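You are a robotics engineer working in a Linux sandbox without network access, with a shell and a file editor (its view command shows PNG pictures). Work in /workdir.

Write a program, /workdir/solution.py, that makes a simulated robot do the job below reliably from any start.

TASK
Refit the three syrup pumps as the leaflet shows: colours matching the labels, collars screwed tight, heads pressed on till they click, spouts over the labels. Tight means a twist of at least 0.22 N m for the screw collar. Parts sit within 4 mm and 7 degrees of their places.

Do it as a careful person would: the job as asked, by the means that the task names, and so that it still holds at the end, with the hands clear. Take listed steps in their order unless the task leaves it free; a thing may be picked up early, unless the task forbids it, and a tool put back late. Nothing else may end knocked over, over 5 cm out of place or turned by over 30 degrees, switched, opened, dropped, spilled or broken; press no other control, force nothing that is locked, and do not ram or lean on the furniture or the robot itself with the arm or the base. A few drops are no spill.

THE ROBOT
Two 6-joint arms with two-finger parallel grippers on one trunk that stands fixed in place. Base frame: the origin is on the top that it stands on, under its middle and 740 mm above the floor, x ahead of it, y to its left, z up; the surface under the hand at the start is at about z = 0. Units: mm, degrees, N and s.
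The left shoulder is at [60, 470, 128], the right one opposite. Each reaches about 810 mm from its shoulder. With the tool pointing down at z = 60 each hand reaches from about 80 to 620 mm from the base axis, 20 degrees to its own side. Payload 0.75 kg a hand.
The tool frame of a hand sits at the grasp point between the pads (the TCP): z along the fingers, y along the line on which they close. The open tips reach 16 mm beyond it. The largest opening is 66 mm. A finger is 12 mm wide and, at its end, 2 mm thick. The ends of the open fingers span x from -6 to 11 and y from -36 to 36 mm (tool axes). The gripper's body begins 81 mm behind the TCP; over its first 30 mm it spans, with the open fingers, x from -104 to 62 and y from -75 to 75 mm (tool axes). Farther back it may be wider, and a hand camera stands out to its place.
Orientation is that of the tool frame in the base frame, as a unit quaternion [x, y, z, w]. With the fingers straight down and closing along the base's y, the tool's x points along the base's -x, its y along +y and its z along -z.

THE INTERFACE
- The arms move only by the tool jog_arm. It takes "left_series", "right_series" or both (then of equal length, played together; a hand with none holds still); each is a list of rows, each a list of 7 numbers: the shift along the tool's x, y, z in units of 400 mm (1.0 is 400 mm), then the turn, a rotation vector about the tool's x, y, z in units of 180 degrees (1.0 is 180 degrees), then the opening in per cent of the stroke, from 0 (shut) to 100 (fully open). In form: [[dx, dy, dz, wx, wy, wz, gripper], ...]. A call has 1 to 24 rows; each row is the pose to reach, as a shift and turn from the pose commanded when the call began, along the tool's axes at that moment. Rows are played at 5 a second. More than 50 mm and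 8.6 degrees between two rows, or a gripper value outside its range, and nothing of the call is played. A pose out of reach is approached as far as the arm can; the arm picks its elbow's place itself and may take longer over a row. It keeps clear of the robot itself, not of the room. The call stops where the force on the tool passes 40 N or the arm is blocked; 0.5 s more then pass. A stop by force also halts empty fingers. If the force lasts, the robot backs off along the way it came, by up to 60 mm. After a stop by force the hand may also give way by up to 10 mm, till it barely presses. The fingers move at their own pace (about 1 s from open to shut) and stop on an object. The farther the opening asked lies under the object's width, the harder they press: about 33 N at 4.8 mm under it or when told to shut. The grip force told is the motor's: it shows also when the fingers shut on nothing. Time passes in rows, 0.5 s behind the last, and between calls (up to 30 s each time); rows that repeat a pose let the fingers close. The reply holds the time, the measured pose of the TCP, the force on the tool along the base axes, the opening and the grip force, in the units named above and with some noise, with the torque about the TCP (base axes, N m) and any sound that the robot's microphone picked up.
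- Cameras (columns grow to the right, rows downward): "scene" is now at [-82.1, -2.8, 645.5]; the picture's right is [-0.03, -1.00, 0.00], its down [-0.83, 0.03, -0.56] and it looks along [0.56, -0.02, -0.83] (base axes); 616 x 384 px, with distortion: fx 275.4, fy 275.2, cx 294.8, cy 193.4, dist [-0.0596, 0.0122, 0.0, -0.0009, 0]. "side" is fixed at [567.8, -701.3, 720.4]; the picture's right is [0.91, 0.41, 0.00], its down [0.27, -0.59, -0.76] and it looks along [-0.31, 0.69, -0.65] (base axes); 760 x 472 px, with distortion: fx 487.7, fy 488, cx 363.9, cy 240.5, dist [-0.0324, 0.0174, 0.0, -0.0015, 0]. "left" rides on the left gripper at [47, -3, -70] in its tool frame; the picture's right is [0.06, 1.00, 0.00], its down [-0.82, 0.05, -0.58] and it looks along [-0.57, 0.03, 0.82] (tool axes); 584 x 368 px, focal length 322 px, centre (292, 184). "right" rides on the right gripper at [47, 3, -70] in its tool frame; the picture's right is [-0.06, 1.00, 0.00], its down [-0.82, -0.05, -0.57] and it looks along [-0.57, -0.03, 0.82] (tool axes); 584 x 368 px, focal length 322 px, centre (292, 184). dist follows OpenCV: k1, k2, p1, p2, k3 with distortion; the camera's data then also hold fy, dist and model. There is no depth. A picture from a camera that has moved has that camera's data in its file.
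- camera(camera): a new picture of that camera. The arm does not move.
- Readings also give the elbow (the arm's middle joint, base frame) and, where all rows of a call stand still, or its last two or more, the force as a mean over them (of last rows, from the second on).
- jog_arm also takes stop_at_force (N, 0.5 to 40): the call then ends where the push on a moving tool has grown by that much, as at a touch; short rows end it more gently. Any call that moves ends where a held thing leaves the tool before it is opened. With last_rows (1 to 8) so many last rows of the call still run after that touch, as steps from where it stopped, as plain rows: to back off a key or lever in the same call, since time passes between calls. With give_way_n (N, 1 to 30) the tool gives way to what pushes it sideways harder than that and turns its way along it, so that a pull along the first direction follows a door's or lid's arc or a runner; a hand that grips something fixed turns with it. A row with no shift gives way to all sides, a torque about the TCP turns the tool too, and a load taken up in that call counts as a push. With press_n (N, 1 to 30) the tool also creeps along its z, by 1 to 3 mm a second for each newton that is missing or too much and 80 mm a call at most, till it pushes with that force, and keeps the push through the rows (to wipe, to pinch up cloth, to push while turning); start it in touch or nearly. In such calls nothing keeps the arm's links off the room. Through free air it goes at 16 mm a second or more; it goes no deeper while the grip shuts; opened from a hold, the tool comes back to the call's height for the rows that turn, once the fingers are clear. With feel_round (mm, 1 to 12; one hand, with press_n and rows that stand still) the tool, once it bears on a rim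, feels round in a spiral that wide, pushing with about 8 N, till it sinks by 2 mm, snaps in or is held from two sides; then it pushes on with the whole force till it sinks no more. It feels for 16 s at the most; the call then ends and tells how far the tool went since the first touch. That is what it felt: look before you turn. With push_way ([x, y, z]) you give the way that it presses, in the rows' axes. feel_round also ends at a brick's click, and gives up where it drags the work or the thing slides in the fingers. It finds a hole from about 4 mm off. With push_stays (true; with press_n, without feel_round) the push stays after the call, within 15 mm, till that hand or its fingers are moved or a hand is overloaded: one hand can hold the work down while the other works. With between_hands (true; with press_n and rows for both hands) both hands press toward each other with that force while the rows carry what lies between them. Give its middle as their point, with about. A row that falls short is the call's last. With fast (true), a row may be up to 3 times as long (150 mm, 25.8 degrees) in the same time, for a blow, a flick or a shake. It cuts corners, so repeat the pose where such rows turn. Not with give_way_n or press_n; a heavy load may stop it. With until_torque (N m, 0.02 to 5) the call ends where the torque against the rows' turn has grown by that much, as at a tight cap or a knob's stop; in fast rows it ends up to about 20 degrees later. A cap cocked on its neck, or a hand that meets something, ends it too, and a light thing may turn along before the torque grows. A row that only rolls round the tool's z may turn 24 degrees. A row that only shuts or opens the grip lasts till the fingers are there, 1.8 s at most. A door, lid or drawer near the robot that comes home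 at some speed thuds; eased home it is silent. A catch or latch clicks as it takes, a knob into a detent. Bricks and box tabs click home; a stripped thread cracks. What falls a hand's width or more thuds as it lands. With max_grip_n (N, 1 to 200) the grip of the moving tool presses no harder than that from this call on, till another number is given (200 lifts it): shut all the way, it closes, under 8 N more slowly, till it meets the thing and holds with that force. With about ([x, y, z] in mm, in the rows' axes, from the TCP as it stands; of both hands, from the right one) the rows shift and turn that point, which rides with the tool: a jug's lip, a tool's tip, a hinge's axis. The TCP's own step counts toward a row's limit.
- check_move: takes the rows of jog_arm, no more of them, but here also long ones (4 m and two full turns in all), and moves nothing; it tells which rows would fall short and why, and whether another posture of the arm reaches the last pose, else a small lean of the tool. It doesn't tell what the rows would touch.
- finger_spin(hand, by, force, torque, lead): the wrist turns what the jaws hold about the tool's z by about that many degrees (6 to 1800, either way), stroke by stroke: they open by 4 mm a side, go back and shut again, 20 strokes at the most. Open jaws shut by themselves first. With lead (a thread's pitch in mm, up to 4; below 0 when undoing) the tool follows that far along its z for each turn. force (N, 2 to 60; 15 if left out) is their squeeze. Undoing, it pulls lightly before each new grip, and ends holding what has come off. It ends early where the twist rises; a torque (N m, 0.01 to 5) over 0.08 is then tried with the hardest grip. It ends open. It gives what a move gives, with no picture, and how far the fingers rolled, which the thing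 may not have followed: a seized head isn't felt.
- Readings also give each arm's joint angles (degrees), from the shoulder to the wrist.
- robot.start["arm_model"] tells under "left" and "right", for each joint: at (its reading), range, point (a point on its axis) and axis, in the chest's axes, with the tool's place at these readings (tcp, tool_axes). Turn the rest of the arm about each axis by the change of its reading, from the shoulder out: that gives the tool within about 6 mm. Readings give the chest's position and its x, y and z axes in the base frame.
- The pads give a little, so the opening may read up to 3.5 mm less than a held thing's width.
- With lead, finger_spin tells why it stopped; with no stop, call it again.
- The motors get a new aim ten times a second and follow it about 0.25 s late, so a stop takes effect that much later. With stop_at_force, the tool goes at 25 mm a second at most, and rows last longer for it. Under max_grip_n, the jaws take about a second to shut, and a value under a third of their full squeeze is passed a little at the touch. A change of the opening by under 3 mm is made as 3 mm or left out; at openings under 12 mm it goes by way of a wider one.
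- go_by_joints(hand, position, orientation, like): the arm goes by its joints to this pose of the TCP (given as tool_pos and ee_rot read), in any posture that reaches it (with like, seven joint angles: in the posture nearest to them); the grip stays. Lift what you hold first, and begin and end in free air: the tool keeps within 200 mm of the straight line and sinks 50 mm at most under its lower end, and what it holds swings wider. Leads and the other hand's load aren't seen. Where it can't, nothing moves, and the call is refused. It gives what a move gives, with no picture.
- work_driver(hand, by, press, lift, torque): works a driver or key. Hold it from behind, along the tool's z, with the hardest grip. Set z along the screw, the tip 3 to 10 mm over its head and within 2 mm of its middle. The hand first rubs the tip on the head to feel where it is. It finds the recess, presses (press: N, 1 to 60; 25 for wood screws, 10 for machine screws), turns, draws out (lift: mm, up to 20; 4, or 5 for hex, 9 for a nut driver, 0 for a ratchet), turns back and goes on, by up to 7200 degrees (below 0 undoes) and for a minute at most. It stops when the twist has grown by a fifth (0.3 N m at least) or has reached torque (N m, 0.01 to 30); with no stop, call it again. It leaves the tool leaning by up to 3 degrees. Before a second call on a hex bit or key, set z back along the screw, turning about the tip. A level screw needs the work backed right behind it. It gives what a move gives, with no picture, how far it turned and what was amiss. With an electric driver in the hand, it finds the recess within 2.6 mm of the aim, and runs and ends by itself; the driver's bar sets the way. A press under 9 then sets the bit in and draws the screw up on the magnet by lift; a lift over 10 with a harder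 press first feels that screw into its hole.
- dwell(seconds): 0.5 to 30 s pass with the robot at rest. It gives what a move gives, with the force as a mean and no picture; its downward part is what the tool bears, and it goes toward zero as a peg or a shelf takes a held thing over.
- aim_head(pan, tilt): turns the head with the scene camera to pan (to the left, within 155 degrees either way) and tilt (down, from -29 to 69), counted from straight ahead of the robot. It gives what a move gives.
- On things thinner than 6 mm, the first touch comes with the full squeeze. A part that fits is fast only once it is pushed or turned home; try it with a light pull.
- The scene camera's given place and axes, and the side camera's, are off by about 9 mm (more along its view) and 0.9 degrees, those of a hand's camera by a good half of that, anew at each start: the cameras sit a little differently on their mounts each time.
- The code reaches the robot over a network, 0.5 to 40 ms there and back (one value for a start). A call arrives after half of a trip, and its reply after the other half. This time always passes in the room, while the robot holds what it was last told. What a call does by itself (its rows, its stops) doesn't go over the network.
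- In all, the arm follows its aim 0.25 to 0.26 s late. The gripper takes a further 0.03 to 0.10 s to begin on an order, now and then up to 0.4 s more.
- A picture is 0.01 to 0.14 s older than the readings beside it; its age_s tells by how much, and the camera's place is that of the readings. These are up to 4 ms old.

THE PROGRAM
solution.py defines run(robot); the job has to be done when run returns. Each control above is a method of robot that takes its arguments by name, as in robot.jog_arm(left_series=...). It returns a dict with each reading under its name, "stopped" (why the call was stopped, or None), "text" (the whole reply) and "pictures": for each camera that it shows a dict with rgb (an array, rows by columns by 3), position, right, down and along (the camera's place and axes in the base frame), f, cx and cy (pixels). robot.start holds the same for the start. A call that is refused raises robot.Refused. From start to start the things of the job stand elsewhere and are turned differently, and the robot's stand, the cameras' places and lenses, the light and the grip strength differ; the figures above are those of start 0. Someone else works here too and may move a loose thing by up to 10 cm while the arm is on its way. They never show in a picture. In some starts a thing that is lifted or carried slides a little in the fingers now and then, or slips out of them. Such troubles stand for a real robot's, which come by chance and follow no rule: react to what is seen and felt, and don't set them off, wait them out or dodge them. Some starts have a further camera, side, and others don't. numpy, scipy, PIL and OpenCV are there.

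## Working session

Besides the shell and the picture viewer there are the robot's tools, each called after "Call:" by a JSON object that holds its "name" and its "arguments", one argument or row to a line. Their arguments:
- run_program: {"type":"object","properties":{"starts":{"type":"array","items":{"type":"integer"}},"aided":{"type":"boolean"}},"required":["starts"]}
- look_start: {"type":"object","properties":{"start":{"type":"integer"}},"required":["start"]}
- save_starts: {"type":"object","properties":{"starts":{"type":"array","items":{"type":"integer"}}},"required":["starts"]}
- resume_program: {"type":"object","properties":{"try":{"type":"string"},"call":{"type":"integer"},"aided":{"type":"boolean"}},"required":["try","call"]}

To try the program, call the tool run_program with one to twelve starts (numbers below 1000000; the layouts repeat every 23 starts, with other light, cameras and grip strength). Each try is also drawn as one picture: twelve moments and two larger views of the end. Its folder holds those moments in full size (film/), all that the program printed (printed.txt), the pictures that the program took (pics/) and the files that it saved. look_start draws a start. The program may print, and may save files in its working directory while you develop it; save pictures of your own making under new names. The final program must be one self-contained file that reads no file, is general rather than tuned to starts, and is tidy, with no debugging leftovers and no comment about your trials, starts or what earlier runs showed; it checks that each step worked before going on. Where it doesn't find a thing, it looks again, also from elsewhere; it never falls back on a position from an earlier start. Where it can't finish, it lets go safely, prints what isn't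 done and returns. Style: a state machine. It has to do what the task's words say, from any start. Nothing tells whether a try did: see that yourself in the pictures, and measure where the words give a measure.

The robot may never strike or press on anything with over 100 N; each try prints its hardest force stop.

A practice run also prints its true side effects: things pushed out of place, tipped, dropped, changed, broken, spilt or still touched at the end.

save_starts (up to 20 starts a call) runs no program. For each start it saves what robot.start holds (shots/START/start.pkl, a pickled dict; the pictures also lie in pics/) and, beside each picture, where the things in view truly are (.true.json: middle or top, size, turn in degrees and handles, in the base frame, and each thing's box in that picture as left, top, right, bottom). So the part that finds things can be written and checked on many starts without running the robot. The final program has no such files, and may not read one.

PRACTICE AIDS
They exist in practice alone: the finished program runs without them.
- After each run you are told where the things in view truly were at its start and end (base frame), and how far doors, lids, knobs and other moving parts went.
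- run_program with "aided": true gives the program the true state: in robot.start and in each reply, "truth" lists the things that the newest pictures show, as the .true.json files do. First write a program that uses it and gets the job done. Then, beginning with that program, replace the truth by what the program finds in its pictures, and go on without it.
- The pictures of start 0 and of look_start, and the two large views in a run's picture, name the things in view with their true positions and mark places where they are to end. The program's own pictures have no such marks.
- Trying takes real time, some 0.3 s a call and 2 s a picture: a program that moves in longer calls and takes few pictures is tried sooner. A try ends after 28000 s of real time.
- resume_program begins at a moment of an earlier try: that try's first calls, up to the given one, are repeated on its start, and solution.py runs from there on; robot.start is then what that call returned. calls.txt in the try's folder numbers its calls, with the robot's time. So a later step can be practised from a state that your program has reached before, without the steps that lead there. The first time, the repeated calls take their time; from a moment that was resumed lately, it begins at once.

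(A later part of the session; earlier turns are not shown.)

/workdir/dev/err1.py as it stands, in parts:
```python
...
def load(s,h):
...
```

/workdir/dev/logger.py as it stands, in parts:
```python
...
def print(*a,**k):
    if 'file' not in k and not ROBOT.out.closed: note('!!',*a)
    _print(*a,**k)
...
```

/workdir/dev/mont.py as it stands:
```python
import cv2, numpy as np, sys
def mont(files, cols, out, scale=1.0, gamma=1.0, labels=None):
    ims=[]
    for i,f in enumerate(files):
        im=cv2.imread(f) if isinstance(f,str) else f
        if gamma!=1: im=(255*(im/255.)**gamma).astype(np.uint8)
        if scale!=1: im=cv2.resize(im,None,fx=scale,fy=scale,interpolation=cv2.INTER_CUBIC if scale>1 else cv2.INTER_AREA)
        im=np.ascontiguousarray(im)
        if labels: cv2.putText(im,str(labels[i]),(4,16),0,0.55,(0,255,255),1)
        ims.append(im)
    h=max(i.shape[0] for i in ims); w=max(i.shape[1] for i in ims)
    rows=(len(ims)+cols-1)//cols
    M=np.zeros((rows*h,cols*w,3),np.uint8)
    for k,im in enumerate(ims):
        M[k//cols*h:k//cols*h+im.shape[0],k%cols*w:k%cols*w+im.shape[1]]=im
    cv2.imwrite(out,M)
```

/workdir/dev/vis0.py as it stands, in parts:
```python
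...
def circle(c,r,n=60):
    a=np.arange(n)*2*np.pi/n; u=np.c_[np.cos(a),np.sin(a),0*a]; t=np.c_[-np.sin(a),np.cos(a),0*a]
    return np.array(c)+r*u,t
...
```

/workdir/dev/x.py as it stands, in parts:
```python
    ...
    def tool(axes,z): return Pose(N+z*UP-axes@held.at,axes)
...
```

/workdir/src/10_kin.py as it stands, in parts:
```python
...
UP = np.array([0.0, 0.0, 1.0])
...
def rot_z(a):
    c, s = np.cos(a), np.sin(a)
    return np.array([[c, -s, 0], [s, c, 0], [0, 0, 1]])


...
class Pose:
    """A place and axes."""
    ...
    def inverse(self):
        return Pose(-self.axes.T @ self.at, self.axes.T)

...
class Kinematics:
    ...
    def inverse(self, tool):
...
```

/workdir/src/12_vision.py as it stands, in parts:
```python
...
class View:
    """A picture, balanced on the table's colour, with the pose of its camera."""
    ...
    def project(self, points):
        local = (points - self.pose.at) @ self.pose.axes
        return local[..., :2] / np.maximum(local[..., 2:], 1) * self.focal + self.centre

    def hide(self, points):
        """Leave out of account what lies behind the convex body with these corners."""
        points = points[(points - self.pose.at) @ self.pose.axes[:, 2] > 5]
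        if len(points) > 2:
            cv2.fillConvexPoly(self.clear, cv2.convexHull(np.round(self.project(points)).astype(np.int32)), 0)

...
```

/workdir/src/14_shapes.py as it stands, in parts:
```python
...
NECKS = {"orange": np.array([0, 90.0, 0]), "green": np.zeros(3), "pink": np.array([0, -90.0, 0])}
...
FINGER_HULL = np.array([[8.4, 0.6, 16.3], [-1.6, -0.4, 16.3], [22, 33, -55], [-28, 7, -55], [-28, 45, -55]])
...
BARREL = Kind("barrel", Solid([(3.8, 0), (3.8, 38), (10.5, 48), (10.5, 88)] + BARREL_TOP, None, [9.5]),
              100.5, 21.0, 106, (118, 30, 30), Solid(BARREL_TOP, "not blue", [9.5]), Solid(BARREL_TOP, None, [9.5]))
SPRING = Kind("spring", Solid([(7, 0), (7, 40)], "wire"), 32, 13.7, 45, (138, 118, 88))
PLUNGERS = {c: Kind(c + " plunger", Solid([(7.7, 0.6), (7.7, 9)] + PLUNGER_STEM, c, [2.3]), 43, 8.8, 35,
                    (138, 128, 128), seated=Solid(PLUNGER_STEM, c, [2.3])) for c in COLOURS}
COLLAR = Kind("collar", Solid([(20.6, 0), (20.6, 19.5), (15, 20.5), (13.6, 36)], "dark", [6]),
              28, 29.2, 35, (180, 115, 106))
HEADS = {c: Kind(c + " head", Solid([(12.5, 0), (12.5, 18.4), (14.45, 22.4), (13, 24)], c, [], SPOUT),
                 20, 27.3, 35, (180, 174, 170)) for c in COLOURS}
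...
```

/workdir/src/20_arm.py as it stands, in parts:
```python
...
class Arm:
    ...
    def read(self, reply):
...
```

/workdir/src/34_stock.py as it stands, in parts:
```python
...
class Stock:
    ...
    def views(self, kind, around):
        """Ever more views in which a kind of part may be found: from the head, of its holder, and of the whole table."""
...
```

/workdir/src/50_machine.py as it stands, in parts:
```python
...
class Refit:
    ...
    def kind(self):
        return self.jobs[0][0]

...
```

Call:
{"name": "run_program", "arguments": {
  "starts": [0]
}}

```text
start 0: the program ran to its end; ended at 1502 s after 1111 calls; force stops 0; side effects: none; picture: runs/018_start0/film.png
truly, at the start (base frame, mm): pump barrel middle [393.0, 357.0, 66.0], turned -59.0 degrees; pump spring middle [133.0, 227.0, 33.0], turned -97.0 degrees; orange plunger middle [66.0, 175.0, 31.0], turned -97.0 degrees; pump barrel middle [424.0, 305.0, 66.0], turned -59.0 degrees; pump spring middle [126.0, 167.0, 33.0], turned -97.0 degrees; green plunger middle [59.0, 115.0, 31.0], turned -97.0 degrees; pump barrel middle [454.0, 253.0, 66.0], turned -59.0 degrees; pump spring middle [119.0, 108.0, 33.0], turned -97.0 degrees; pink plunger middle [73.0, 234.0, 31.0], turned -97.0 degrees; screw collar middle [218.0, -183.0, 18.0], turned 90.0 degrees; orange pump head middle [386.0, -273.0, 12.0], turned -115.0 degrees; screw collar middle [187.0, -302.0, 18.0], turned 107.0 degrees; green pump head middle [351.0, -123.0, 12.0], turned -85.0 degrees; screw collar middle [199.0, -422.0, 18.0], turned 125.0 degrees; pink pump head middle [287.0, -328.0, 12.0], turned -61.0 degrees; drying stand middle [424.0, 305.0, 50.0], turned -59.0 degrees
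truly, at the end (base frame, mm): pump barrel middle [235.0, 90.0, 84.0], turned -101.0 degrees; pump spring middle [235.0, 90.0, 108.0], turned -67.0 degrees; orange plunger middle [235.0, 90.0, 154.0], turned -82.0 degrees; pump barrel middle [235.0, 0.0, 84.0], turned 78.0 degrees; pump spring middle [235.0, 1.0, 108.0], turned 83.0 degrees; green plunger middle [235.0, 1.0, 154.0], turned 122.0 degrees; pump barrel middle [235.0, -90.0, 84.0], turned -80.0 degrees; pump spring middle [234.0, -91.0, 108.0], turned -120.0 degrees; pink plunger middle [235.0, -90.0, 154.0], turned -31.0 degrees; screw collar middle [235.0, 90.0, 124.0], turned 75.0 degrees; orange pump head middle [217.0, 90.0, 181.0], turned -90.0 degrees; screw collar middle [235.0, -90.0, 124.0], turned 60.0 degrees; green pump head middle [217.0, 0.0, 181.0], turned -89.0 degrees; screw collar middle [235.0, 0.0, 124.0], turned -157.0 degrees; pink pump head middle [217.0, -91.0, 181.0], turned -90.0 degrees; drying stand middle [424.0, 305.0, 50.0], turned -59.0 degrees
insert: the spring doesn't go in
approach: the spring isn't where it was
grasp: the collar isn't between the fingers
insert: the orange head doesn't go in
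insert: the orange head doesn't go in
insert: the orange head doesn't go in
carry: the orange head can't be brought to its place in this grasp
insert: the green head doesn't go in
insert: the green head doesn't go in
insert: the green head doesn't go in
insert: the green head doesn't go in
insert: the green head doesn't go in
insert: the green head doesn't go in
insert: the green head doesn't go in
insert: the green head doesn't go in
insert: the green head doesn't go in
All three pumps are refitted.
calls 1111 real 1232 cpu 41
```

View /workdir/runs/018_start0/film.png

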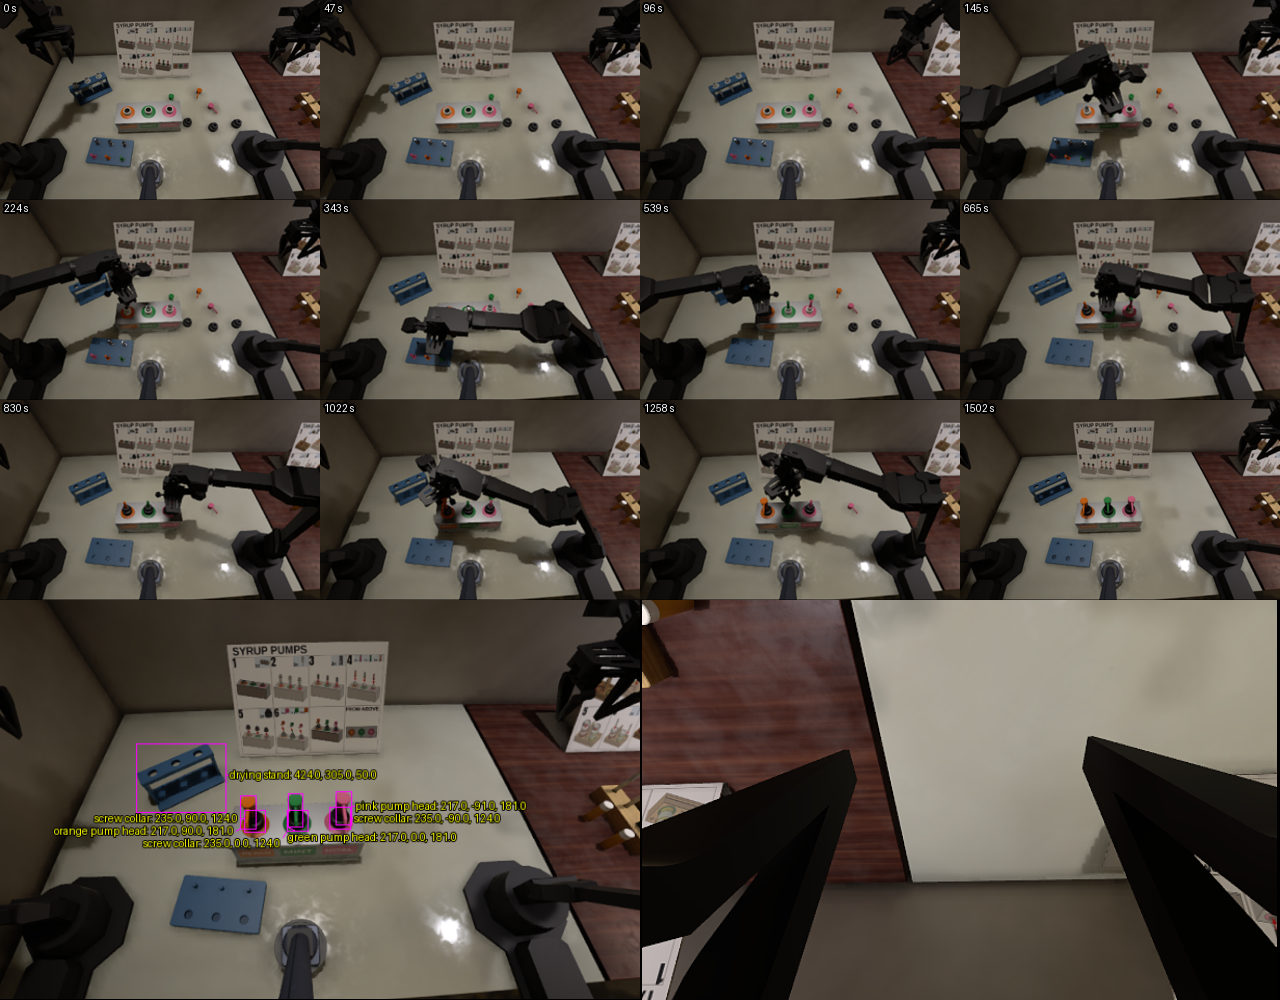

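```bash
cd /workdir/runs/018_start0 && wc notes.txt && head -230 notes.txt | cut -c1-170; ls pics | wc -l
```

```text
  909  8147 39266 notes.txt
0 == prepare
32 calibrated left 14 1.00 0.69 [-1.2 -0.1 -0.5  2.9  2.   1.5]
64 calibrated right 14 1.00 0.77 [ 0.8 -0.2 -0.  -1.4 -0.8 -0.6]
67 anchored [234.   -0.1   0. ] 0.47 0.89
67 == choose barrel orange
67 == search
68 see stand 0.46 0.45 [398.4 338.8  -0. ] -59.40
68 see board 0.96 0.99 [ 92.6 170.    0.1] 83.77
68 see collar 0.39 0.23 [134.8 431.9  -0.2] -0.00
68 see collar 0.59 0.82 [ 217.9 -184.8   -0.2] 2.16
68 see collar 0.61 0.88 [ 200.7 -424.1   -0.2] 0.21
68 see collar 0.30 0.45 [451.8 234.7   0. ] 0.05
68 see collar 0.58 0.85 [ 188.5 -304.2   -0.2] -0.03
68 see collar 0.44 0.54 [378.7 382.1  -0.2] 0.00
68 see orange head 0.67 0.87 [ 401.5 -279.5   -0.2] 154.84
68 see green head 0.59 0.66 [ 367.9 -120.7   -0.1] 150.00
68 see pink head 0.74 0.85 [ 303.7 -319.8   -0.1] -152.40
70 see stand 0.82 0.81 [420.  306.1   1. ] -58.94
70 slots [('barrel', 0.98), ('barrel', 0.99), ('barrel', 0.98)]
70 slots [(None, 0.0), (None, 0.0), (None, 0.0), (None, 0.0), (None, 0.0), (None, 0.0)]
70 see collar 0.32 0.22 [591.2 157.5  -0.4] 0.00
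70 == choose barrel orange
70 plan barrel orange [389.1 357.5  13. ] 1.62 left 40.00 0.00 None
70 == approach
72 first 0.83 0.78 [ 0.4 -0.1  0.9  0.   0.   0.2]
72 holder stand 83 0.97 [ 0.1 -0.2  0.9]
74 second 0.65 [ 0.   0.  -0.3  0.   0.  -0. ]
75 == grasp
76 gripped 21.00 [-1.7  0.   4. ]
77 == carry
79 held 134 0.71 [-0.3  0.1  0.8] [ 0.1 -0.  -0. ]
79 station 174 0.87 [ 0.5 -0.8 -0.   0.   0.   0.1]
79 == insert
81 held 137 0.74 [-0.3  0.2  0.8] [ 0.1 -0.  -0. ]
84 mouth [-0.3  0.5  3.5]
85 in [-0.7 -0.7  2. ] [ 0.5  2.9 10.9] None
85 == release
87 == check
88 station 159 0.86 [-0.4  0.7  0.1  0.   0.  -0. ]
88 on pump 1 138 0.75
88 sits [-0.8 -0.2  2.5  0.   0.  -0.1]
88 == choose barrel green
88 plan barrel green [421.  306.1  13. ] 1.62 left 40.00 0.00 None
88 == approach
90 first 0.76 0.71 [-0.7 -0.2  0.9  0.   0.  -0.3]
90 holder stand 69 0.93 [-0.6  0.7  0.8]
92 second 0.69 [-0.1 -0.1 -0.5  0.   0.  -0. ]
93 == grasp
94 gripped 21.00 [0.9 0.8 4.8]
95 == carry
97 held 132 0.73 [-0.3  0.2  1.1] [ 0. -0. -0.]
97 station 124 0.91 [ 0.   0.   0.3  0.   0.  -0.4]
97 == insert
99 held 132 0.73 [-0.2  0.3  1.1] [ 0.1 -0.1 -0. ]
101 mouth [ 0.7 -0.3  4.4]
102 in [-0.7 -0.5  1.7] [0.6 1.9 7.1] None
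102 == release
104 == check
105 station 129 0.84 [-0.  -0.5 -0.   0.   0.   0.4]
105 on pump 1 127 0.69
105 sits [-0.7  0.6  1.7  0.   0.  -0.1]
105 == choose barrel pink
105 plan barrel pink [452.  254.7  13. ] 3.79 left 10.00 20.00 None
105 == approach
107 first 0.87 0.83 [-0.8 -0.2  0.3  0.   0.  -0. ]
107 holder stand 28 1.00 [-0.2  0.5  0.4]
109 second 0.79 [-0.2  0.1  0.2  0.   0.  -0. ]
111 == grasp
112 gripped 21.00 [ 2.1 -0.7  0. ]
113 == carry
115 held 143 0.69 [ 0.8  0.2 -0.2] [ 0.1 -0.2 -0. ]
115 station 88 0.93 [-1.1  0.5  1.2  0.   0.  -0. ]
115 == insert
117 held 131 0.63 [ 1.1 -0.1 -0.4] [-0.1 -0.3 -0.2]
118 mouth [0.3 0.1 2.5]
119 in [-0.2 -0.9  0.4] [ 2.2 -4.2  0.6] None
119 == release
121 == check
122 station 71 0.81 [ 0.6  0.1 -0.6  0.   0.  -0.1]
122 on pump 1 154 0.85
122 sits [-0.3 -0.9  0.7  0.   0.  -1. ]
122 == choose spring orange
122 == search
125 see stand 0.92 0.92 [418.7 306.   -0.4] -59.10
125 see board 0.91 0.99 [ 92.6 169.9   0.2] 83.75
125 see collar 0.61 0.82 [ 217.9 -184.7   -0.2] 0.89
125 see collar 0.38 0.24 [135.4 434.1  -0.3] -0.00
125 see collar 0.34 0.38 [453.3 236.5  -0.2] 0.10
125 see collar 0.61 0.89 [ 200.7 -424.1   -0.2] 0.20
125 see collar 0.58 0.85 [ 188.6 -304.2   -0.2] -0.04
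125 see collar 0.30 0.45 [408.3 348.7   0.3] 0.00
125 see orange head 0.68 0.89 [ 401.6 -279.5   -0.2] 154.48
125 see green head 0.58 0.66 [ 367.9 -120.7   -0.1] 150.00
125 see pink head 0.75 0.87 [ 303.8 -319.8   -0.1] -152.34
127 see board 0.98 0.98 [ 94.2 169.9  -0.5] 83.63
127 slots [(None, 0.0), (None, 0.0), (None, 0.0)]
127 slots [('spring', 0.52), ('green plunger', 0.79), ('spring', 0.87), ('orange plunger', 0.81), ('spring', 0.48), ('pink plunger', 0.78)]
127 == choose spring orange
127 plan spring orange [130.7 227.2  12.5] 0.06 left -160.00 0.00 None
127 == approach
129 first 0.62 0.53 [-0.2  0.2  1.2  0.   0.  -6.1]
129 holder board 45 0.79 [-0.2 -2.1 -0.1]
131 second 0.75 [-0.   1.1  2.4  0.   0.   0. ]
132 == grasp
133 gripped 13.90 [ 0.3 -0.4  5. ]
134 == carry
136 held 43 0.62 [1.9 0.3 0.1] [ 0.3 -2.6  0.1]
136 station 148 0.94 [ 0.5 -0.4 -0.8  0.   0.   0.1]
136 == insert
138 held 25 0.36 [ 1.9  0.2 -0.2] [ 0.2 -1.3 -0.1]
139 mouth [ 0.3 -0.3  3.9]
140 >> stopped in row 6 (left hand): the force on the tool changed by as much as was asked; the commanded pose now lies on the row's line, as far along as th
140 in [-1.1  0.8  9.5] [-0.4  0.8 -0.9] stopped in row 6 (left hand): the force on the tool changed by as much as was asked; the commanded pose now lies on the row's lin
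142 held 14 0.21 [ 0.3 -0.1  0.1] [ 0.1  0.  -0. ]
144 mouth [ 0.1 -0.1  4.9]
145 >> stopped in row 6 (left hand): the force on the tool changed by as much as was asked; the commanded pose now lies on the row's line, as far along as th
145 in [ 0.4  0.9 10.6] [-0.4  1.7 -1.7] stopped in row 6 (left hand): the force on the tool changed by as much as was asked; the commanded pose now lies on the row's lin
147 held 15 0.22 [-0.6 -0.3  0. ] [-0.1  1.2 -0.2]
150 mouth [ 2.9 -1.3  5.1]
151 >> stopped in row 6 (left hand): the force on the tool changed by as much as was asked; the commanded pose now lies on the row's line, as far along as th
151 in [ 1.7  2.1 11.7] [-0.9  2.7 -0.1] stopped in row 6 (left hand): the force on the tool changed by as much as was asked; the commanded pose now lies on the row's lin
153 held 13 0.19 [-0.3  0.1  0.1] [-0.   1.2  0.1]
156 mouth [-1.8 -0.   3.2]
157 >> stopped in row 5 (left hand): the force on the tool changed by as much as was asked; the commanded pose now lies on the row's line, as far along as th
157 in [-3.6  2.3 11.3] [-0.8  2.3 -1.2] stopped in row 5 (left hand): the force on the tool changed by as much as was asked; the commanded pose now lies on the row's lin
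159 held 15 0.22 [1.9 0.3 0.1] [-0.1 -1.7 -0.5]
161 mouth [-0.5  1.6  2.1]
162 >> stopped in row 5 (left hand): the force on the tool changed by as much as was asked; the commanded pose now lies on the row's line, as far along as th
162 in [-0.3  4.4 10.5] [-0.5  2.6 -0.7] stopped in row 5 (left hand): the force on the tool changed by as much as was asked; the commanded pose now lies on the row's lin
164 held 14 0.20 [-0.3 -0.1  0.1] [ 0.1  0.8 -0.2]
167 mouth [-0.8 -0.6  3.2]
168 >> stopped in row 6 (left hand): the force on the tool changed by as much as was asked; the commanded pose now lies on the row's line, as far along as th
168 in [-1.8  1.1 11.7] [-1.3  1.7 -0.6] stopped in row 6 (left hand): the force on the tool changed by as much as was asked; the commanded pose now lies on the row's lin
169 !! insert: the spring doesn't go in
169 == recover
170 == carry
172 held 14 0.20 [-0.1 -0.4  0.1] [-0.3  0.6 -0. ]
172 station 144 0.94 [ 0.1  0.1 -0.3  0.   0.   0. ]
172 == insert
174 held 14 0.21 [1.6 0.3 0.1] [ 0.1 -1.2 -0.3]
176 mouth [-0.2  0.2  4.4]
177 >> stopped in row 6 (left hand): the force on the tool changed by as much as was asked; the commanded pose now lies on the row's line, as far along as th
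177 in [-1.6  1.6 11.3] [-1.1  1.9 -1.6] stopped in row 6 (left hand): the force on the tool changed by as much as was asked; the commanded pose now lies on the row's lin
179 held 21 0.31 [2.1 0.3 0.1] [ 0.  -1.8 -0.4]
180 mouth [ 0.  -0.5  4.3]
181 >> stopped in row 5 (left hand): the force on the tool changed by as much as was asked; the commanded pose now lies on the row's line, as far along as th
181 in [-1.3  2.  10.5] [-0.8  0.8 -0.4] stopped in row 5 (left hand): the force on the tool changed by as much as was asked; the commanded pose now lies on the row's lin
183 held 12 0.17 [1.7 0.1 0. ] [-0.2 -1.  -0.3]
186 mouth [ 1.3 -0.8  2.2]
187 >> stopped in row 5 (left hand): the force on the tool changed by as much as was asked; the commanded pose now lies on the row's line, as far along as th
187 in [ 0.1  2.4 11.1] [-1.2  2.4 -0.9] stopped in row 5 (left hand): the force on the tool changed by as much as was asked; the commanded pose now lies on the row's lin
189 held 14 0.20 [ 0.7 -0.5  0.1] [-0.2 -0.4  0.1]
192 mouth [-2.3  0.5  1.3]
193 >> stopped in row 4 (left hand): the force on the tool changed by as much as was asked; the commanded pose now lies on the row's line, as far along as th
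193 in [-3.2  1.9 10.5] [-0.1  1.5 -0.9] stopped in row 4 (left hand): the force on the tool changed by as much as was asked; the commanded pose now lies on the row's lin
195 held 15 0.22 [2.1 0.4 0.1] [ 0.1 -1.7 -0.4]
196 mouth [-0.1  1.5  2.6]
197 in [-0.7  1.5 -4.1] [ 0.7 -0.1  6.1] None
197 == release
199 == check
200 station 145 0.93 [-0.1  0.1  0.5  0.   0.  -0. ]
200 sits [0. 0. 0. 0. 0. 0.]
200 == choose spring green
200 plan spring green [124.1 166.6  12.5] 0.13 left -140.00 0.00 None
200 == approach
202 first 0.59 0.53 [-1.9  3.  -0.7  0.   0.   0.1]
202 holder board 39 0.91 [-0.4 -0.1  0.2]
204 second 0.57 [0.1 0.1 0.  0.  0.  0. ]
205 == grasp
206 gripped 13.40 [-0.6 -0.1  3.1]
207 == carry
209 held 31 0.49 [1.7 0.2 0.5] [ 0.2 -2.5  0.1]
209 station 129 0.91 [-0.3 -0.3 -0.   0.   0.  -0.2]
209 == insert
211 held 25 0.40 [-0.1  0.3  0.3] [0.2 0.1 0. ]
214 mouth [ 0.2 -0.8  1.7]
215 in [ 1.1  0.1 18.3] [-0.6 -1.3 10. ] None
217 held 19 0.30 [ 4.  -0.2  0.1] [-0.2 -5.2 -0. ]
219 mouth [0.2 0.2 4.1]
220 >> stopped in row 6 (left hand): the force on the tool changed by as much as was asked; the commanded pose now lies on the row's line, as far along as th
220 in [ 0.5  0.4 18.6] [-0.9  2.2 -1.4] stopped in row 6 (left hand): the force on the tool changed by as much as was asked; the commanded pose now lies on the row's lin
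222 held 16 0.25 [1.6 0.1 0.2] [ 0.1 -2.1 -0. ]
225 mouth [-0.6 -1.6  7. ]
226 >> stopped in row 6 (left hand): the force on the tool changed by as much as was asked; the commanded pose now lies on the row's line, as far along as th
226 in [ 0.9  0.6 20.3] [-1.5  3.3 -1.5] stopped in row 6 (left hand): the force on the tool changed by as much as was asked; the commanded pose now lies on the row's lin
228 held 21 0.34 [0.4 0.4 0.3] [ 0.4 -0.6  0. ]
230 mouth [-1.9  0.6  4.4]
231 >> stopped in row 6 (left hand): the force on the tool changed by as much as was asked; the commanded pose now lies on the row's line, as far along as th
231 in [-1.5  0.5 20.2] [-1.7  3.  -1.6] stopped in row 6 (left hand): the force on the tool changed by as much as was asked; the commanded pose now lies on the row's lin
233 held 17 0.27 [1.2 0.1 0.1] [ 0.1 -1.4  0. ]
235 mouth [0.4 1.6 4.3]
236 in [-1.   0.9 -0. ] [ 1.3 -1.9  0.6] None
236 == release
238 == check
239 station 127 0.91 [0.2 0.3 0.3 0.  0.  0.2]
239 sits [0. 0. 0. 0. 0. 0.]
239 == choose spring pink
239 plan spring pink [116.4 105.9  12.5] 0.15 right 0.00 5.00 None
239 == approach
244 first 0.35 0.34 [-0.1 -3.1 -0.2  0.   0.   0. ]
244 holder board 53 0.93 [-0.2  2.3  0.8]
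244 see board 0.74 0.95 [ 94.1 172.3   0.3] 84.07
244 slots [(None, 0.0), (None, 0.0), (None, 0.0)]
244 slots [('spring', 0.27), ('green plunger', 0.78), ('spring', 0.13), (None, 0.0), ('spring', 0.14), (None, 0.0)]
244 !! approach: the spring isn't where it was
244 == recover
246 == choose spring pink
246 == search
249 see stand 0.92 0.93 [418.6 306.   -0.5] -59.09
249 see board 0.93 0.97 [ 92.7 171.1   0.2] 84.23
249 see collar 0.61 0.82 [ 217.9 -184.8   -0.2] 2.53
249 see collar 0.37 0.25 [135.4 433.8  -0.3] -0.00
249 see collar 0.33 0.41 [451.  235.4  -0.4] 0.05
249 see collar 0.62 0.89 [ 200.6 -424.    -0.2] 0.30
249 see collar 0.59 0.85 [ 188.5 -304.2   -0.2] -0.03
249 see orange head 0.67 0.87 [ 401.5 -279.5   -0.2] 154.86
249 see green head 0.59 0.66 [ 367.9 -120.6   -0.1] 150.00
249 see pink head 0.74 0.85 [ 303.5 -319.8    0.1] -152.76
251 see board 1.00 0.99 [ 94.5 171.   -0.5] 83.99
251 slots [(None, 0.0), (None, 0.0), (None, 0.0)]
251 slots [('spring', 0.62), ('green plunger', 0.85), ('spring', 0.28), ('orange plunger', 0.72), ('spring', 0.24), ('pink plunger', 0.78)]
251 == choose spring pink
251 plan spring pink [117.  107.2  12.5] 0.18 right 0.00 5.00 None
251 == approach
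255 first 0.35 0.48 [-0.  -0.   1.8  0.   0.   1.4]
255 holder board 54 0.93 [-0.6  1.2  0.7]
257 second 0.70 [ 0.1 -1.   2.5  0.   0.  -0. ]
260 == grasp
261 gripped 13.70 [-0.3  2.5 -0.1]
262 == carry
504
```

```bash
cd /workdir/runs/018_start0 && sed -n '231,620p' notes.txt | grep -v ' see \|>> stopped\| holder \| station \| held \|== \(grasp\|carry\|insert\|release\|check\|approach\|choose\)\| second ' | sed 's/stopped in row.*/STOP/' | cut -c1-130
```

```text
269 mouth [-0.5  0.4  3.6]
270 in [-0.8  0.5 22.9] [-0.4 -2.1  0. ] STOP
274 mouth [-0.  -0.6  5. ]
275 in [ 0.8 -2.1 22.4] [-1.4 -2.8 -0.8] STOP
279 mouth [ 2.2 -0.7  3.9]
280 in [ 1.7 -1.6 22.8] [-0.8 -1.9 -1.5] STOP
283 mouth [-0.8  0.1  5.1]
284 in [-2.   0.5 -3.3] [0.3 1.1 0.9] None
287 sits [0. 0. 0. 0. 0. 0.]
287 plan orange plunger orange [ 64.6 173.1   4.5] 0.06 left -170.00 0.00 None
290 first 0.76 0.81 [-0.9  0.9  1.2  0.   0.   6.6]
294 gripped 8.80 [ 0.3 -1.2  4.2]
301 mouth [0.3 0.2 5. ]
302 in [0.4 1.6 2.6] [-1.3  0.8 -0.5] STOP
305 on pump 0.36 66 0.50
305 sits [ 0.4  0.1  0.1  0.   0.  -0. ]
305 plan green plunger green [ 58.3 113.4   4.5] 0.05 left -170.00 0.00 None
307 first 0.90 0.77 [-1.   1.7  2.1  0.   0.   0.9]
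311 gripped 8.80 [0.1 1.2 2.6]
317 mouth [-0.5  0.4  3.6]
318 in [-0.6 -0.   2.6] [ 0.3 -2.8  4. ] None
321 on pump 0.21 38 0.29
321 sits [-0.6 -0.5 11.9  0.   0.   0. ]
321 plan pink plunger pink [ 70.9 232.8   4.5] 2.38 left 130.00 15.00 None
323 first 0.84 0.75 [0.2 2.4 1.9 0.  0.  0.3]
327 gripped 8.80 [ 0.5 -0.6  0.9]
333 mouth [-0.1 -0.3  2.8]
334 in [ 0.4 -0.9  1.1] [ 0.5 -4.5  2. ] None
337 on pump 0.68 85 0.67
337 sits [-0.  -0.5  1.7  0.   0.   0. ]
337 plan collar orange [ 217.9 -184.8   -0.2] 1.59 right 70.00 20.00 None
341 first 0.59 0.73 [ 0.1  1.9 -0.3  0.   0.  -0. ]
345 gripped 39.30 [ 0.9 -0.5  1.8]
345 !! grasp: the collar isn't between the fingers
345 == recover
348 plan collar orange [ 218.1 -182.8   -0.8] 1.71 right 70.00 20.00 None
350 first 0.57 0.75 [-1.8  0.2  0.2  0.   0.   1. ]
356 gripped 28.60 [-0.2  0.7  4.2]
362 mouth [-0.3 -0.4  3. ]
363 in [0.  1.9 8.1] [0.6 1.  4.7] None
368 mouth [0.1 0.3 2.6]
369 in [0.7 0.4 0.4] [1.3 2.5 0.9] None
372 on pump 0.50 126 0.55
372 sits [-0.2 -0.1 10.6  0.   0.   0.1]
372 == screw
381 stroke 0.00 39.70 [ -0.1  -0.5 120.3] [-0.8  1.7  0.5]
382 turned 6.70 [-1.2  2.   0.2] 0.06 None
383 turned 162.90 [-1.   2.5  2.6] 0.03 None
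389 stroke 325.60 39.90 [  0.   -1.1 119.7] [0.1 1.6 1.7]
390 turned 7.00 [-1.8  6.4  2.7] 0.08 None
391 turned 163.00 [0.2 2.3 1.4] 0.11 None
396 stroke 651.60 40.10 [ -0.4  -0.6 119.2] [-2.5  2.1  0.1]
397 turned 5.80 [-3.9  3.3  3.7] 0.05 None
398 turned 163.40 [-2.6  1.9  1.7] 0.03 None
402 stroke 978.20 40.70 [ -0.7   1.  119.1] [ 3.1 -4.  -0.2]
403 turned -62.00 [-1.  -0.4  0.3] -0.10 STOP
404 creep -62.00 0.34
405 creep -60.80 0.55
406 creep -60.40 0.52
409 on pump 0.14 100 0.43
409 sits [-0.4  0.4  3.   0.   0.   0. ]
409 plan collar green [ 200.6 -424.    -0.2] 0.01 right 20.00 0.00 None
412 first 0.46 0.72 [-0.1  2.1 -0.8  0.   0.   3.4]
416 gripped 28.60 [-0.5  0.3  5.9]
424 mouth [-0.2  4.3  5.6]
425 in [ 0.1 -0.6 -0. ] [0.1 3.1 0.2] None
428 on pump 0.04 95 0.41
428 sits [0.  0.4 9.  0.  0.  0. ]
428 == screw
435 stroke 0.00 40.70 [  0.8  -0.5 123. ] [-0.8 -1.7  0.1]
436 turned 6.90 [-0.6 -0.2 -0.4] 0.04 None
437 turned 163.10 [-0.6 -0.2  0.2] 0.07 None
443 stroke 325.90 39.90 [  1.   -0.3 117. ] [-1.1 -0.7  1.8]
444 turned 6.60 [-0.8 -1.5  4.6] 0.12 None
445 turned 163.20 [0.8 1.6 2.4] 0.04 None
451 stroke 652.10 39.70 [  0.8  -0.2 119.4] [ 0.7 -2.8  0.2]
452 turned 6.80 [-0.5 -6.2  2.5] 0.05 None
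453 turned 162.90 [ 0.2 -2.6  4.2] 0.08 None
458 stroke 977.90 39.90 [  0.7  -0.3 117.9] [-0.9 -4.3  1.1]
459 turned 6.90 [-1.9 -5.9  4.6] 0.06 None
460 turned 163.00 [-0.5 -2.5  3.5] 0.04 None
465 stroke 1303.70 40.10 [  1.7   1.2 122.8] [ 0.4  1.1 -0.7]
466 turned -55.70 [-0.8  0.   1.3] -0.31 STOP
467 creep -55.80 0.35
468 creep -54.70 0.52
469 creep -54.20 0.49
472 on pump 0.03 68 0.29
472 sits [ 0.2 -0.2 13.6  0.   0.   0. ]
472 plan collar pink [ 188.5 -304.2   -0.2] 0.01 right 50.00 0.00 None
474 first 0.62 0.81 [ 0.2  1.8 -0.7  0.   0.   0.1]
478 gripped 29.20 [-0.7  0.2  2.5]
484 mouth [-0.8  0.4  3.3]
485 in [ 0.4 -0.2  0.2] [ 0.  -0.7  7.3] None
488 on pump 0.25 142 0.61
488 sits [-0.1 -0.  10.4  0.   0.   0. ]
488 == screw
495 stroke 0.00 39.90 [  0.7  -0.8 122.8] [ 0.2 -0.1  0.6]
496 turned 6.40 [-1.5 -2.2  1.9] 0.04 None
497 turned 162.80 [ 1.3  1.  -0.2] 0.07 None
501 stroke 325.70 40.10 [  1.1  -0.  120. ] [-0.6 -1.4  3.1]
502 turned 6.00 [-1.6 -6.2  4.2] 0.05 None
503 turned 162.90 [ 1.2 -3.2  1.6] 0.04 None
507 stroke 652.00 40.30 [  0.2  -0.6 119.2] [ 2.8  2.7 -0.1]
508 turned 6.20 [ 2.9  3.2 -0.1] 0.08 None
509 turned 163.00 [2.8 6.  0.1] 0.06 None
513 stroke 978.40 40.70 [  0.8  -0.2 119.7] [-1.9 -2.   0.8]
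514 turned -6.30 [1.  0.8 1.2] -0.18 STOP
515 creep -6.40 0.39
516 creep -6.20 0.35
517 creep -5.10 0.57
518 creep -4.50 0.57
521 on pump 0.24 146 0.61
521 sits [ 0.1  0.   0.6  0.   0.  -0. ]
521 plan orange head orange [ 401.5 -279.5   -0.2] 5.94 right -140.00 20.00 None
523 first 0.84 0.78 [2.4 0.4 0.5 0.  0.  0.7]
527 gripped 27.10 [-1.3 -0.7  5.1]
534 mouth [-0.7 -0.   3.3]
535 in [-0.8  1.5  5.2] [1.1 4.2 3.5] None
538 mouth [ 0.5 -0.4  3.6]
539 in [-0.4  0.4  5.2] [0.5 4.5 4.5] None
543 mouth [1.7 0.6 3.4]
544 in [ 2.5 -0.2  5.4] [0.6 4.7 4.7] None
548 mouth [-0.7  0.4  2.8]
549 in [-2.4  0.3  5.6] [1.6 4.5 3.1] None
554 mouth [0.8 1.  3.7]
555 in [1.7 2.  7.9] [0.7 4.4 5.9] None
560 mouth [-0.1 -1.   6.3]
561 in [ 0.1 -1.2  5.3] [2.  5.3 3.9] None
562 !! insert: the orange head doesn't go in
562 == recover
569 mouth [-0.2 -0.4  3. ]
570 in [-0.   0.4  5.2] [1.1 3.6 3.8] None
573 mouth [-0.7  0.2  3.5]
574 in [0.8 0.4 5. ] [1.5 4.5 3.8] None
579 mouth [1.7 1.1 6.7]
580 in [1.8 1.5 4.7] [0.  4.2 4.8] None
584 mouth [-1.7  0.4  3.3]
585 in [-1.5  0.2  5.2] [0.6 5.  4.9] None
589 mouth [-0.3  1.5  3.8]
590 in [0.1 2.3 5.1] [1.7 3.9 4.5] None
594 mouth [ 0.7 -1.7  4.7]
595 in [ 1.6 -0.8  5. ] [1.4 5.1 4.4] None
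596 !! insert: the orange head doesn't go in
596 == recover
602 mouth [0.4 0.1 4.7]
603 in [0.7 0.4 0.8] [-1.6 -0.9  6.1] None
605 plan orange head orange [ 403.6 -279.1    0.9] 5.78 right -140.00 20.00 None
607 first 0.80 0.78 [ 0.3  1.  -0.4  0.   0.   0.7]
611 gripped 27.10 [-1.3  0.   0.4]
617 mouth [-0.7 -0.4  2.9]
618 in [0.1 0.6 5.1] [1.8 3.6 4.4] None
623 mouth [-1.1 -1.3  3.5]
624 in [1.  1.2 4.1] [0.3 2.9 5.7] None
628 mouth [ 1.3 -0.1  4.5]
629 in [ 3.1 -0.5  5. ] [0.2 4.6 5.3] None
633 mouth [-2.  -0.1  4.2]
634 in [-1.9  0.8  5.1] [1.8 4.2 3.7] None
638 mouth [-0.5  1.   3.6]
639 in [0.3 2.2 5.3] [0.5 3.7 4.4] None
642 mouth [-0.1 -2.   2.2]
643 in [ 0.6 -0.2  5.1] [1.5 4.3 3. ] None
644 !! insert: the orange head doesn't go in
644 == recover
645 !! carry: the orange head can't be brought to its place in this grasp
645 == recover
649 mouth [-0.2  0.2  4. ]
650 in [ 1.5  0.8 -0. ] [-0.4  0.5  2.3] None
652 plan orange head orange [ 403.8 -278.1    0.9] 6.15 right -140.00 20.00 None
654 first 0.77 0.78 [ 1.5  1.5 -0.6  0.   0.   1.1]
660 gripped 27.10 [-0.7 -1.   3.6]
666 mouth [-0.6  0.7  4.3]
667 in [-0.5  0.4  5.3] [1.3 4.3 4.4] None
670 mouth [0.  0.4 2.5]
671 in [1.3 0.2 5.5] [0.6 3.8 3.7] None
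675 mouth [1.1 0.1 4.6]
676 in [1.7 0.2 5.7] [0.8 3.1 2.2] None
680 mouth [-0.9 -0.1  4.9]
681 in [-0.7  1.   5.4] [0.9 4.  4.2] None
684 mouth [-0.1  1.1  2.7]
685 in [0.4 2.1 5.3] [1.5 4.1 4.3] None
690 mouth [ 0.8 -1.5 -2.5]
691 in [-0.4 -3.   3.3] [0.7 5.  3.7] None
691 == press
692 >> heard: snap
693 pressed 15 True [ 0.  -3.1 -3.4] 27.10
698 on pump 0.76 139 0.66
698 sits [-0.3  0.2 -0.3  0.   0.   0.4]
698 plan green head green [ 367.9 -120.6   -0.1] 3.63 right -40.00 0.00 None
700 first 0.54 0.68 [ 1.3  0.6  1.1  0.   0.  10.5]
704 gripped 27.10 [-1.5 -0.4  5.4]
712 mouth [-1.6  1.1  3.1]
713 in [0.9 0.1 4.4] [1.1 3.8 4.2] None
716 mouth [ 0.9 -0.4  3.9]
717 in [-0.2  0.2  4.3] [2.2 4.1 4.8] None
721 mouth [ 1.4 -0.6  4.8]
722 in [2.9 0.1 4.1] [1.2 3.7 5.2] None
725 mouth [-1.5  0.2  3.6]
726 in [-1.1 -0.4  4.3] [1.7 4.2 3.7] None
729 mouth [-0.6  1.4  3.1]
730 in [-0.6  1.9  4.7] [1.6 4.2 4.8] None
733 mouth [-0.2 -1.4  4. ]
734 in [ 0.1 -1.1  4.3] [1.  3.5 4.2] None
735 !! insert: the green head doesn't go in
735 == recover
```

```bash
cd /workdir/runs/018_start0 && sed -n '621,909p' notes.txt | grep -v ' see \|>> stopped\| holder \| station \|== \(grasp\|carry\|insert\|release\|check\|approach\|choose\)\| second ' | sed 's/stopped in row.*/STOP/' | cut -c1-130 | awk 'NR<45 || NR>165'
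```

```text
741 held 47 0.38 [-0.1  0.2  1. ] [0.1 0.5 0.1]
742 mouth [0.6 0.5 4.5]
743 in [-0.2  0.2  4.6] [2.  3.9 4.5] None
745 held 45 0.37 [0.  0.3 0.9] [0.1 0.6 0.1]
747 mouth [-0.8  0.2  4.5]
748 in [0.3 0.3 5.1] [0.6 2.3 3. ] None
750 held 56 0.46 [-0.3  0.4  1.2] [ 0.3  0.8 -1.3]
751 mouth [0.8 0.5 3.6]
752 in [0.5 0.  4.5] [1.6 3.5 4.5] None
754 held 46 0.37 [0.1 0.2 1.1] [ 0.2 -0.1 -1.5]
756 mouth [-1.5  0.6  4.5]
757 in [-1.8  0.3  4.3] [2.  3.7 4.9] None
759 held 52 0.43 [-1.3  0.5  1.6] [0.3 2.7 0.2]
762 mouth [ 1.6  1.9 -0.3]
763 in [-0.5  1.9  4.3] [2.3 2.6 4.4] None
765 held 47 0.38 [-1.1  0.3  1.5] [ 0.4  1.7 -0.3]
766 mouth [ 0.1 -0.6  3.2]
767 in [-0.1 -1.7  5. ] [0.7 1.9 1.4] None
768 !! insert: the green head doesn't go in
768 == recover
772 held 67 0.55 [-0.9  0.5  1.2] [ 0.5  2.  -0.2]
775 mouth [-0.3  0.8  4. ]
776 in [0.3 0.4 0.4] [ 0.4 -1.2  4.1] None
778 plan green head green [ 369.2 -120.1    1.1] 2.44 right -140.00 5.00 None
780 first 0.74 0.76 [-0.2  0.3  0.1  0.   0.  10.8]
784 gripped 27.10 [-0.7  0.4  4.4]
787 held 127 0.74 [ 1.2  0.5 -0.7] [-0.1  0.1  0.6]
789 held 123 0.72 [ 1.   0.6 -0.5] [-0.1  0.3  0.8]
791 mouth [-0.9  0.1  3.6]
792 in [0.1 0.3 4.2] [0.9 2.8 5.2] None
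794 held 125 0.73 [ 0.8  0.6 -0.4] [-0.1  0.4  0.8]
795 mouth [-0.8 -0.4  4. ]
796 in [0.3 0.  4.7] [1.3 4.1 4. ] None
798 held 124 0.72 [ 0.7  0.6 -0.3] [-0.   0.5  0.9]
799 mouth [1.5 0.3 3. ]
800 in [ 2.2 -0.2  5.2] [1.3 2.8 4.4] None
802 held 119 0.69 [ 0.6  0.6 -0.2] [0.  0.6 1. ]
803 mouth [-0.5  0.2  4.1]
804 in [-0.4  0.1  4.6] [1.5 2.9 3.7] None
806 held 122 0.71 [ 0.7  0.6 -0.3] [-0.1  0.6  0.9]
807 mouth [-0.8  1.9  3.3]
808 in [-0.1  2.2  7.8] [-0.2  3.5  6.3] None
810 held 117 0.68 [ 0.7  0.6 -0.4] [-0.1  0.6  0.9]
811 mouth [ 0.2 -1.3  5. ]
1014 mouth [ 0.3 -1.   3.4]
1015 in [0.5 0.5 0.1] [-1.4 -0.4  3.9] None
1017 plan green head green [ 369.7 -116.7    0.9] 1.39 right -140.00 5.00 None
1019 first 0.89 0.78 [0.  1.4 0.3 0.  0.  1.6]
1023 gripped 27.10 [-1.1 -0.6  3.2]
1026 held 130 0.76 [0.4 0.7 0.3] [ 0.   0.1 -0. ]
1028 held 128 0.75 [0.4 0.7 0.2] [-0.1  0.2  0. ]
1031 mouth [-0.4  1.9  5.9]
1032 in [-0.8  1.3  7. ] [1.4 2.6 5.3] None
1034 held 123 0.72 [0.1 0.7 0.4] [0.  0.5 0. ]
1037 mouth [1.9 0.5 2.7]
1038 in [ 1.1 -0.4  4.2] [1.4 3.7 4.1] None
1040 held 124 0.72 [-0.   0.7  0.4] [-0.1  0.8  0.2]
1042 mouth [ 2.5 -0.   3.8]
1043 in [ 0.7 -0.5  4.2] [0.4 1.5 2.1] None
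1045 held 121 0.70 [0.2 0.7 0.2] [-0.   0.8  0.1]
1048 mouth [-2.5  0.   3.8]
1049 in [-0.8  0.7  6.9] [0.4 3.  6.1] None
1051 held 124 0.72 [0.  0.7 0.4] [-0.1  0.9  0.1]
1053 mouth [-0.5  1.6  2.5]
1054 in [0.6 1.9 6.9] [0.8 3.1 5.1] None
1056 held 122 0.71 [-0.1  0.7  0.4] [-0.   1.1  0.3]
1057 mouth [-0.  -1.6  3.2]
1058 in [ 1.7 -0.4  4. ] [1.7 2.9 4. ] None
1059 !! insert: the green head doesn't go in
1059 == recover
1063 held 134 0.78 [0.2 0.7 0.1] [0.  0.9 0.1]
1065 held 118 0.69 [0.2 0.7 0.2] [-0.1  0.7  0.2]
1067 mouth [-0.4 -0.3  3.6]
1068 in [0.2 0.5 3.8] [-0.6  3.3  4.5] None
1070 held 122 0.71 [0.  0.7 0.3] [-0.   0.9  0.2]
1071 mouth [0.1 0.5 3.8]
1072 in [-0.5  0.6  4. ] [1.8 3.9 4. ] None
1074 held 123 0.72 [0.1 0.7 0.3] [-0.   0.9  0.4]
1077 mouth [ 2.8 -1.4  6.3]
1078 in [2.1 0.5 3.4] [0.6 2.9 4.9] None
1078 == press
1079 >> heard: snap
1080 pressed 15 True [ 0.7 -0.7 -5.1] 27.10
1086 on pump 0.70 143 0.68
1086 sits [-0.1  0.4  0.2  0.   0.   1.4]
1086 plan pink head pink [ 303.5 -319.8    0.1] 0.58 right -140.00 0.00 None
1088 first 0.81 0.77 [0.  1.  0.8 0.  0.  2.2]
1093 gripped 27.10 [1.2 1.7 0.3]
1096 held 123 0.76 [-0.7  0.9 -0.3] [0.4 0.2 0.5]
1098 held 105 0.66 [-1.1  0.9  0.1] [0.3 0.6 0.7]
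1099 mouth [0.  0.4 3.9]
1100 in [-0.3  0.9  3.6] [1.5 2.9 5.7] None
1100 == press
1101 >> heard: snap
1102 pressed 15 True [ 0.3  0.1 -4.5] 27.10
1108 on pump 0.51 157 0.75
1108 sits [ 0.  -0.6  0.2  0.   0.   0.5]
1108 == finish
1111 !! All three pumps are refitted.
1111 !! calls 1111 real 1232 cpu 41
```

```bash
cd /workdir && cat > dev/lib.py <<'E'
import glob,pickle,json,sys,time,os,re
for _f in sorted(glob.glob('/workdir/src/*.py')): exec(open(_f).read())
from mont import mont
np.set_printoptions(precision=2,suppress=True,linewidth=200)
def note(*a): print(*['%.2f'%x if isinstance(x,(float,np.floating)) else x for x in a])
def enter(*a): pass
def held_log(*a): pass
KINDS={k.name:k for k in (BARREL,SPRING,COLLAR,*PLUNGERS.values(),*HEADS.values())}
def draw(view,items,scale=1.0,gamma=0.7):
    im=(255*(view.rgb[:,:,::-1]/255.)**gamma).astype('u1'); im=cv2.resize(im,None,fx=scale,fy=scale,interpolation=cv2.INTER_CUBIC)
    for shape,pose in items:
        for e,t in shape(pose.inverse()(view.pose.at)):
            if len(e):
                for u in view.project(pose(e[:,0])): cv2.circle(im,tuple(np.clip(np.round((u+.5)*scale-.5),-9,9000).astype(int).tolist()),int(scale>2.5),(0,0,255) if t else (0,255,255),-1)
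    return im
def crop(im,view,p,scale,w=150,h=None):
    h=h or w; u=((view.project(np.array(p,float))+.5)*scale).astype(int)
    im=cv2.copyMakeBorder(im,h,h,w,w,cv2.BORDER_CONSTANT); u=np.clip(u,0,[im.shape[1]-2*w,im.shape[0]-2*h])
    return im[u[1]:u[1]+2*h,u[0]:u[0]+2*w]
def folder(run):
    run=str(run); return sorted(glob.glob('/workdir/runs/'+(run if '_' in run else '%03d_*'%int(run))))[0]
def load_views(run,tag=None,ns=None,kind=None):
    out=[]; F=folder(run)
    for d in pickle.load(open(F+'/views.pkl','rb')):
        if tag is not None and d['tag'] not in tag.split(): continue
        if ns is not None and d['n'] not in ns: continue
        if kind is not None and not (d['job'] and kind in d['job'][0]): continue
        f=F+'/pics/%03d_%s.png'%(d['n'],d['side'])
        if not os.path.exists(f): continue
        at,ax=d['pose']; v=View(dict(rgb=cv2.imread(f)[:,:,::-1],position=at,right=ax[:,0],down=ax[:,1],along=ax[:,2],f=d['focal'][0],cx=d['centre'][0]+.5,cy=d['centre'][1]+.5))
        v.gap=d['gap']; v.n=d['n']; v.tag=d['tag']; v.side=d['side']; v.job=d['job']; v.kind=KINDS[d['job'][0]] if d['job'] else None; v.run=os.path.basename(F)
        for k in('tool','held','station','thing'): setattr(v,k,d[k] and Pose(*d[k]))
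        for sg in(1,-1): v.hide(v.tool((FINGER_HULL+[0,v.gap/2,0])*[1,sg,1]))
        out.append(v)
    return out
def seat_of(v,h): return v.station*Pose(NECKS[v.job[1]]+h*UP,rot_z(np.pi))
E
cat > dev/a1.py <<'E'
from lib import *
vs=load_views(18,ns=[129,131,136,138,142,195,202,204,209,211,217,233,255,257,266,267,268,272,281,282])
ims=[]
for v in vs:
    p=v.tool*v.held if v.held else v.thing
    ims.append(crop(draw(v,[(v.kind.shape,p)],2),v,p([0,0,25]),2,150,130))
mont(ims,5,'/workdir/pics/a.png',labels=[v.n for v in vs])
E
cd dev && python3 a1.py
```

```text
(no output)
```

View /workdir/pics/a.png

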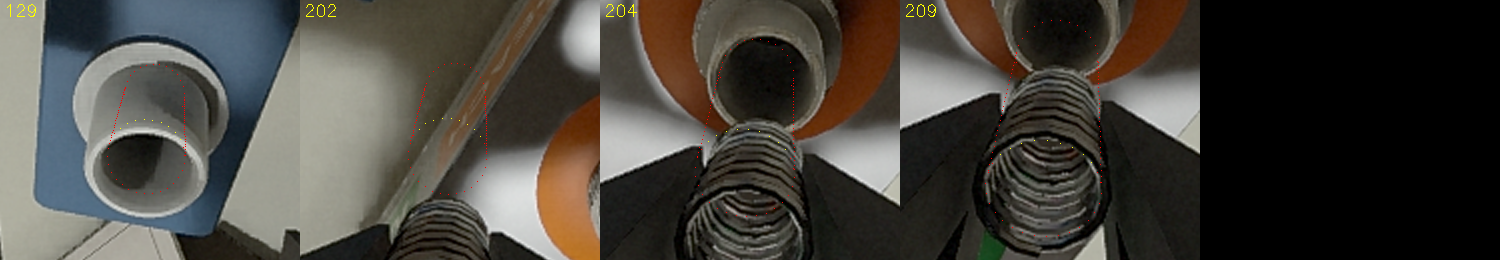

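```bash
cd /workdir/runs/018_start0 && ls pics/*.png | sort -V | head -50 | tr '\n' ' '; head -8 calls.txt | cut -c1-200; python3 -c "
import pickle
V=pickle.load(open('views.pkl','rb')); print([(d['n'],d['pic']) for d in V[:50]]); print(len(V),V[-1]['pic'])"; ls pics/*.png | wc -l
```

```text
pics/000_left.png pics/000_right.png pics/000_scene.png pics/000_side.png pics/002_scene.png pics/006_left.png pics/008_left.png pics/011_left.png pics/013_left.png pics/015_left.png pics/018_left.png pics/020_left.png pics/022_left.png pics/025_left.png pics/027_left.png pics/029_left.png pics/032_left.png pics/034_left.png pics/038_left.png pics/044_right.png pics/046_right.png pics/049_right.png pics/051_right.png pics/053_right.png pics/056_right.png pics/058_right.png pics/060_right.png pics/063_right.png pics/067_right.png pics/071_right.png pics/073_right.png pics/075_right.png pics/078_right.png pics/082_scene.png pics/083_scene.png pics/085_left.png pics/088_left.png pics/090_left.png pics/096_left.png pics/098_left.png pics/107_left.png pics/109_left.png pics/112_left.png pics/118_left.png pics/120_left.png pics/127_left.png pics/129_left.png pics/132_left.png pics/139_left.png pics/141_left.png 1 2.2 s jog_arm
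2 2.2 s camera
3 7.4 s jog_arm
4 8.7 s jog_arm
5 8.8 s camera
6 10.8 s jog_arm
7 10.9 s camera
8 12.7 s jog_arm
[(5, 2), (7, 3), (9, 4), (11, 5), (13, 6), (15, 7), (17, 8), (19, 9), (21, 10), (23, 11), (25, 12), (27, 13), (29, 14), (32, 15), (36, 16), (38, 17), (40, 18), (42, 19), (44, 20), (46, 21), (48, 22), (50, 23), (52, 24), (55, 25), (58, 26), (60, 27), (62, 28), (64, 29), (70, 32), (72, 33), (74, 34), (79, 35), (81, 36), (88, 37), (90, 38), (92, 39), (97, 40), (99, 41), (105, 42), (107, 43), (109, 44), (115, 45), (117, 46), (122, 47), (127, 49), (129, 50), (131, 51), (136, 52), (138, 53), (142, 54)]
243 248
252
```

```bash
cd /workdir && python3 - <<'E'
s=open('dev/lib.py').read()
s=s.replace("""        f=F+'/pics/%03d_%s.png'%(d['n'],d['side'])
        if not os.path.exists(f): continue
""","""        f=files[d['pic']-1]; assert d['side'] in f
""").replace("""    out=[]; F=folder(run)
""","""    out=[]; F=folder(run)
    files=sorted(glob.glob(F+'/pics/*.png'),key=lambda f:int(os.path.basename(f).split('_')[0]))
    files=files[len(files)-sum(e[1]=='camera' for e in pickle.load(open(F+'/log.pkl','rb'))):]
""")
open('dev/lib.py','w').write(s)
E
cd dev && python3 a1.py
```

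```text
(no output)
```

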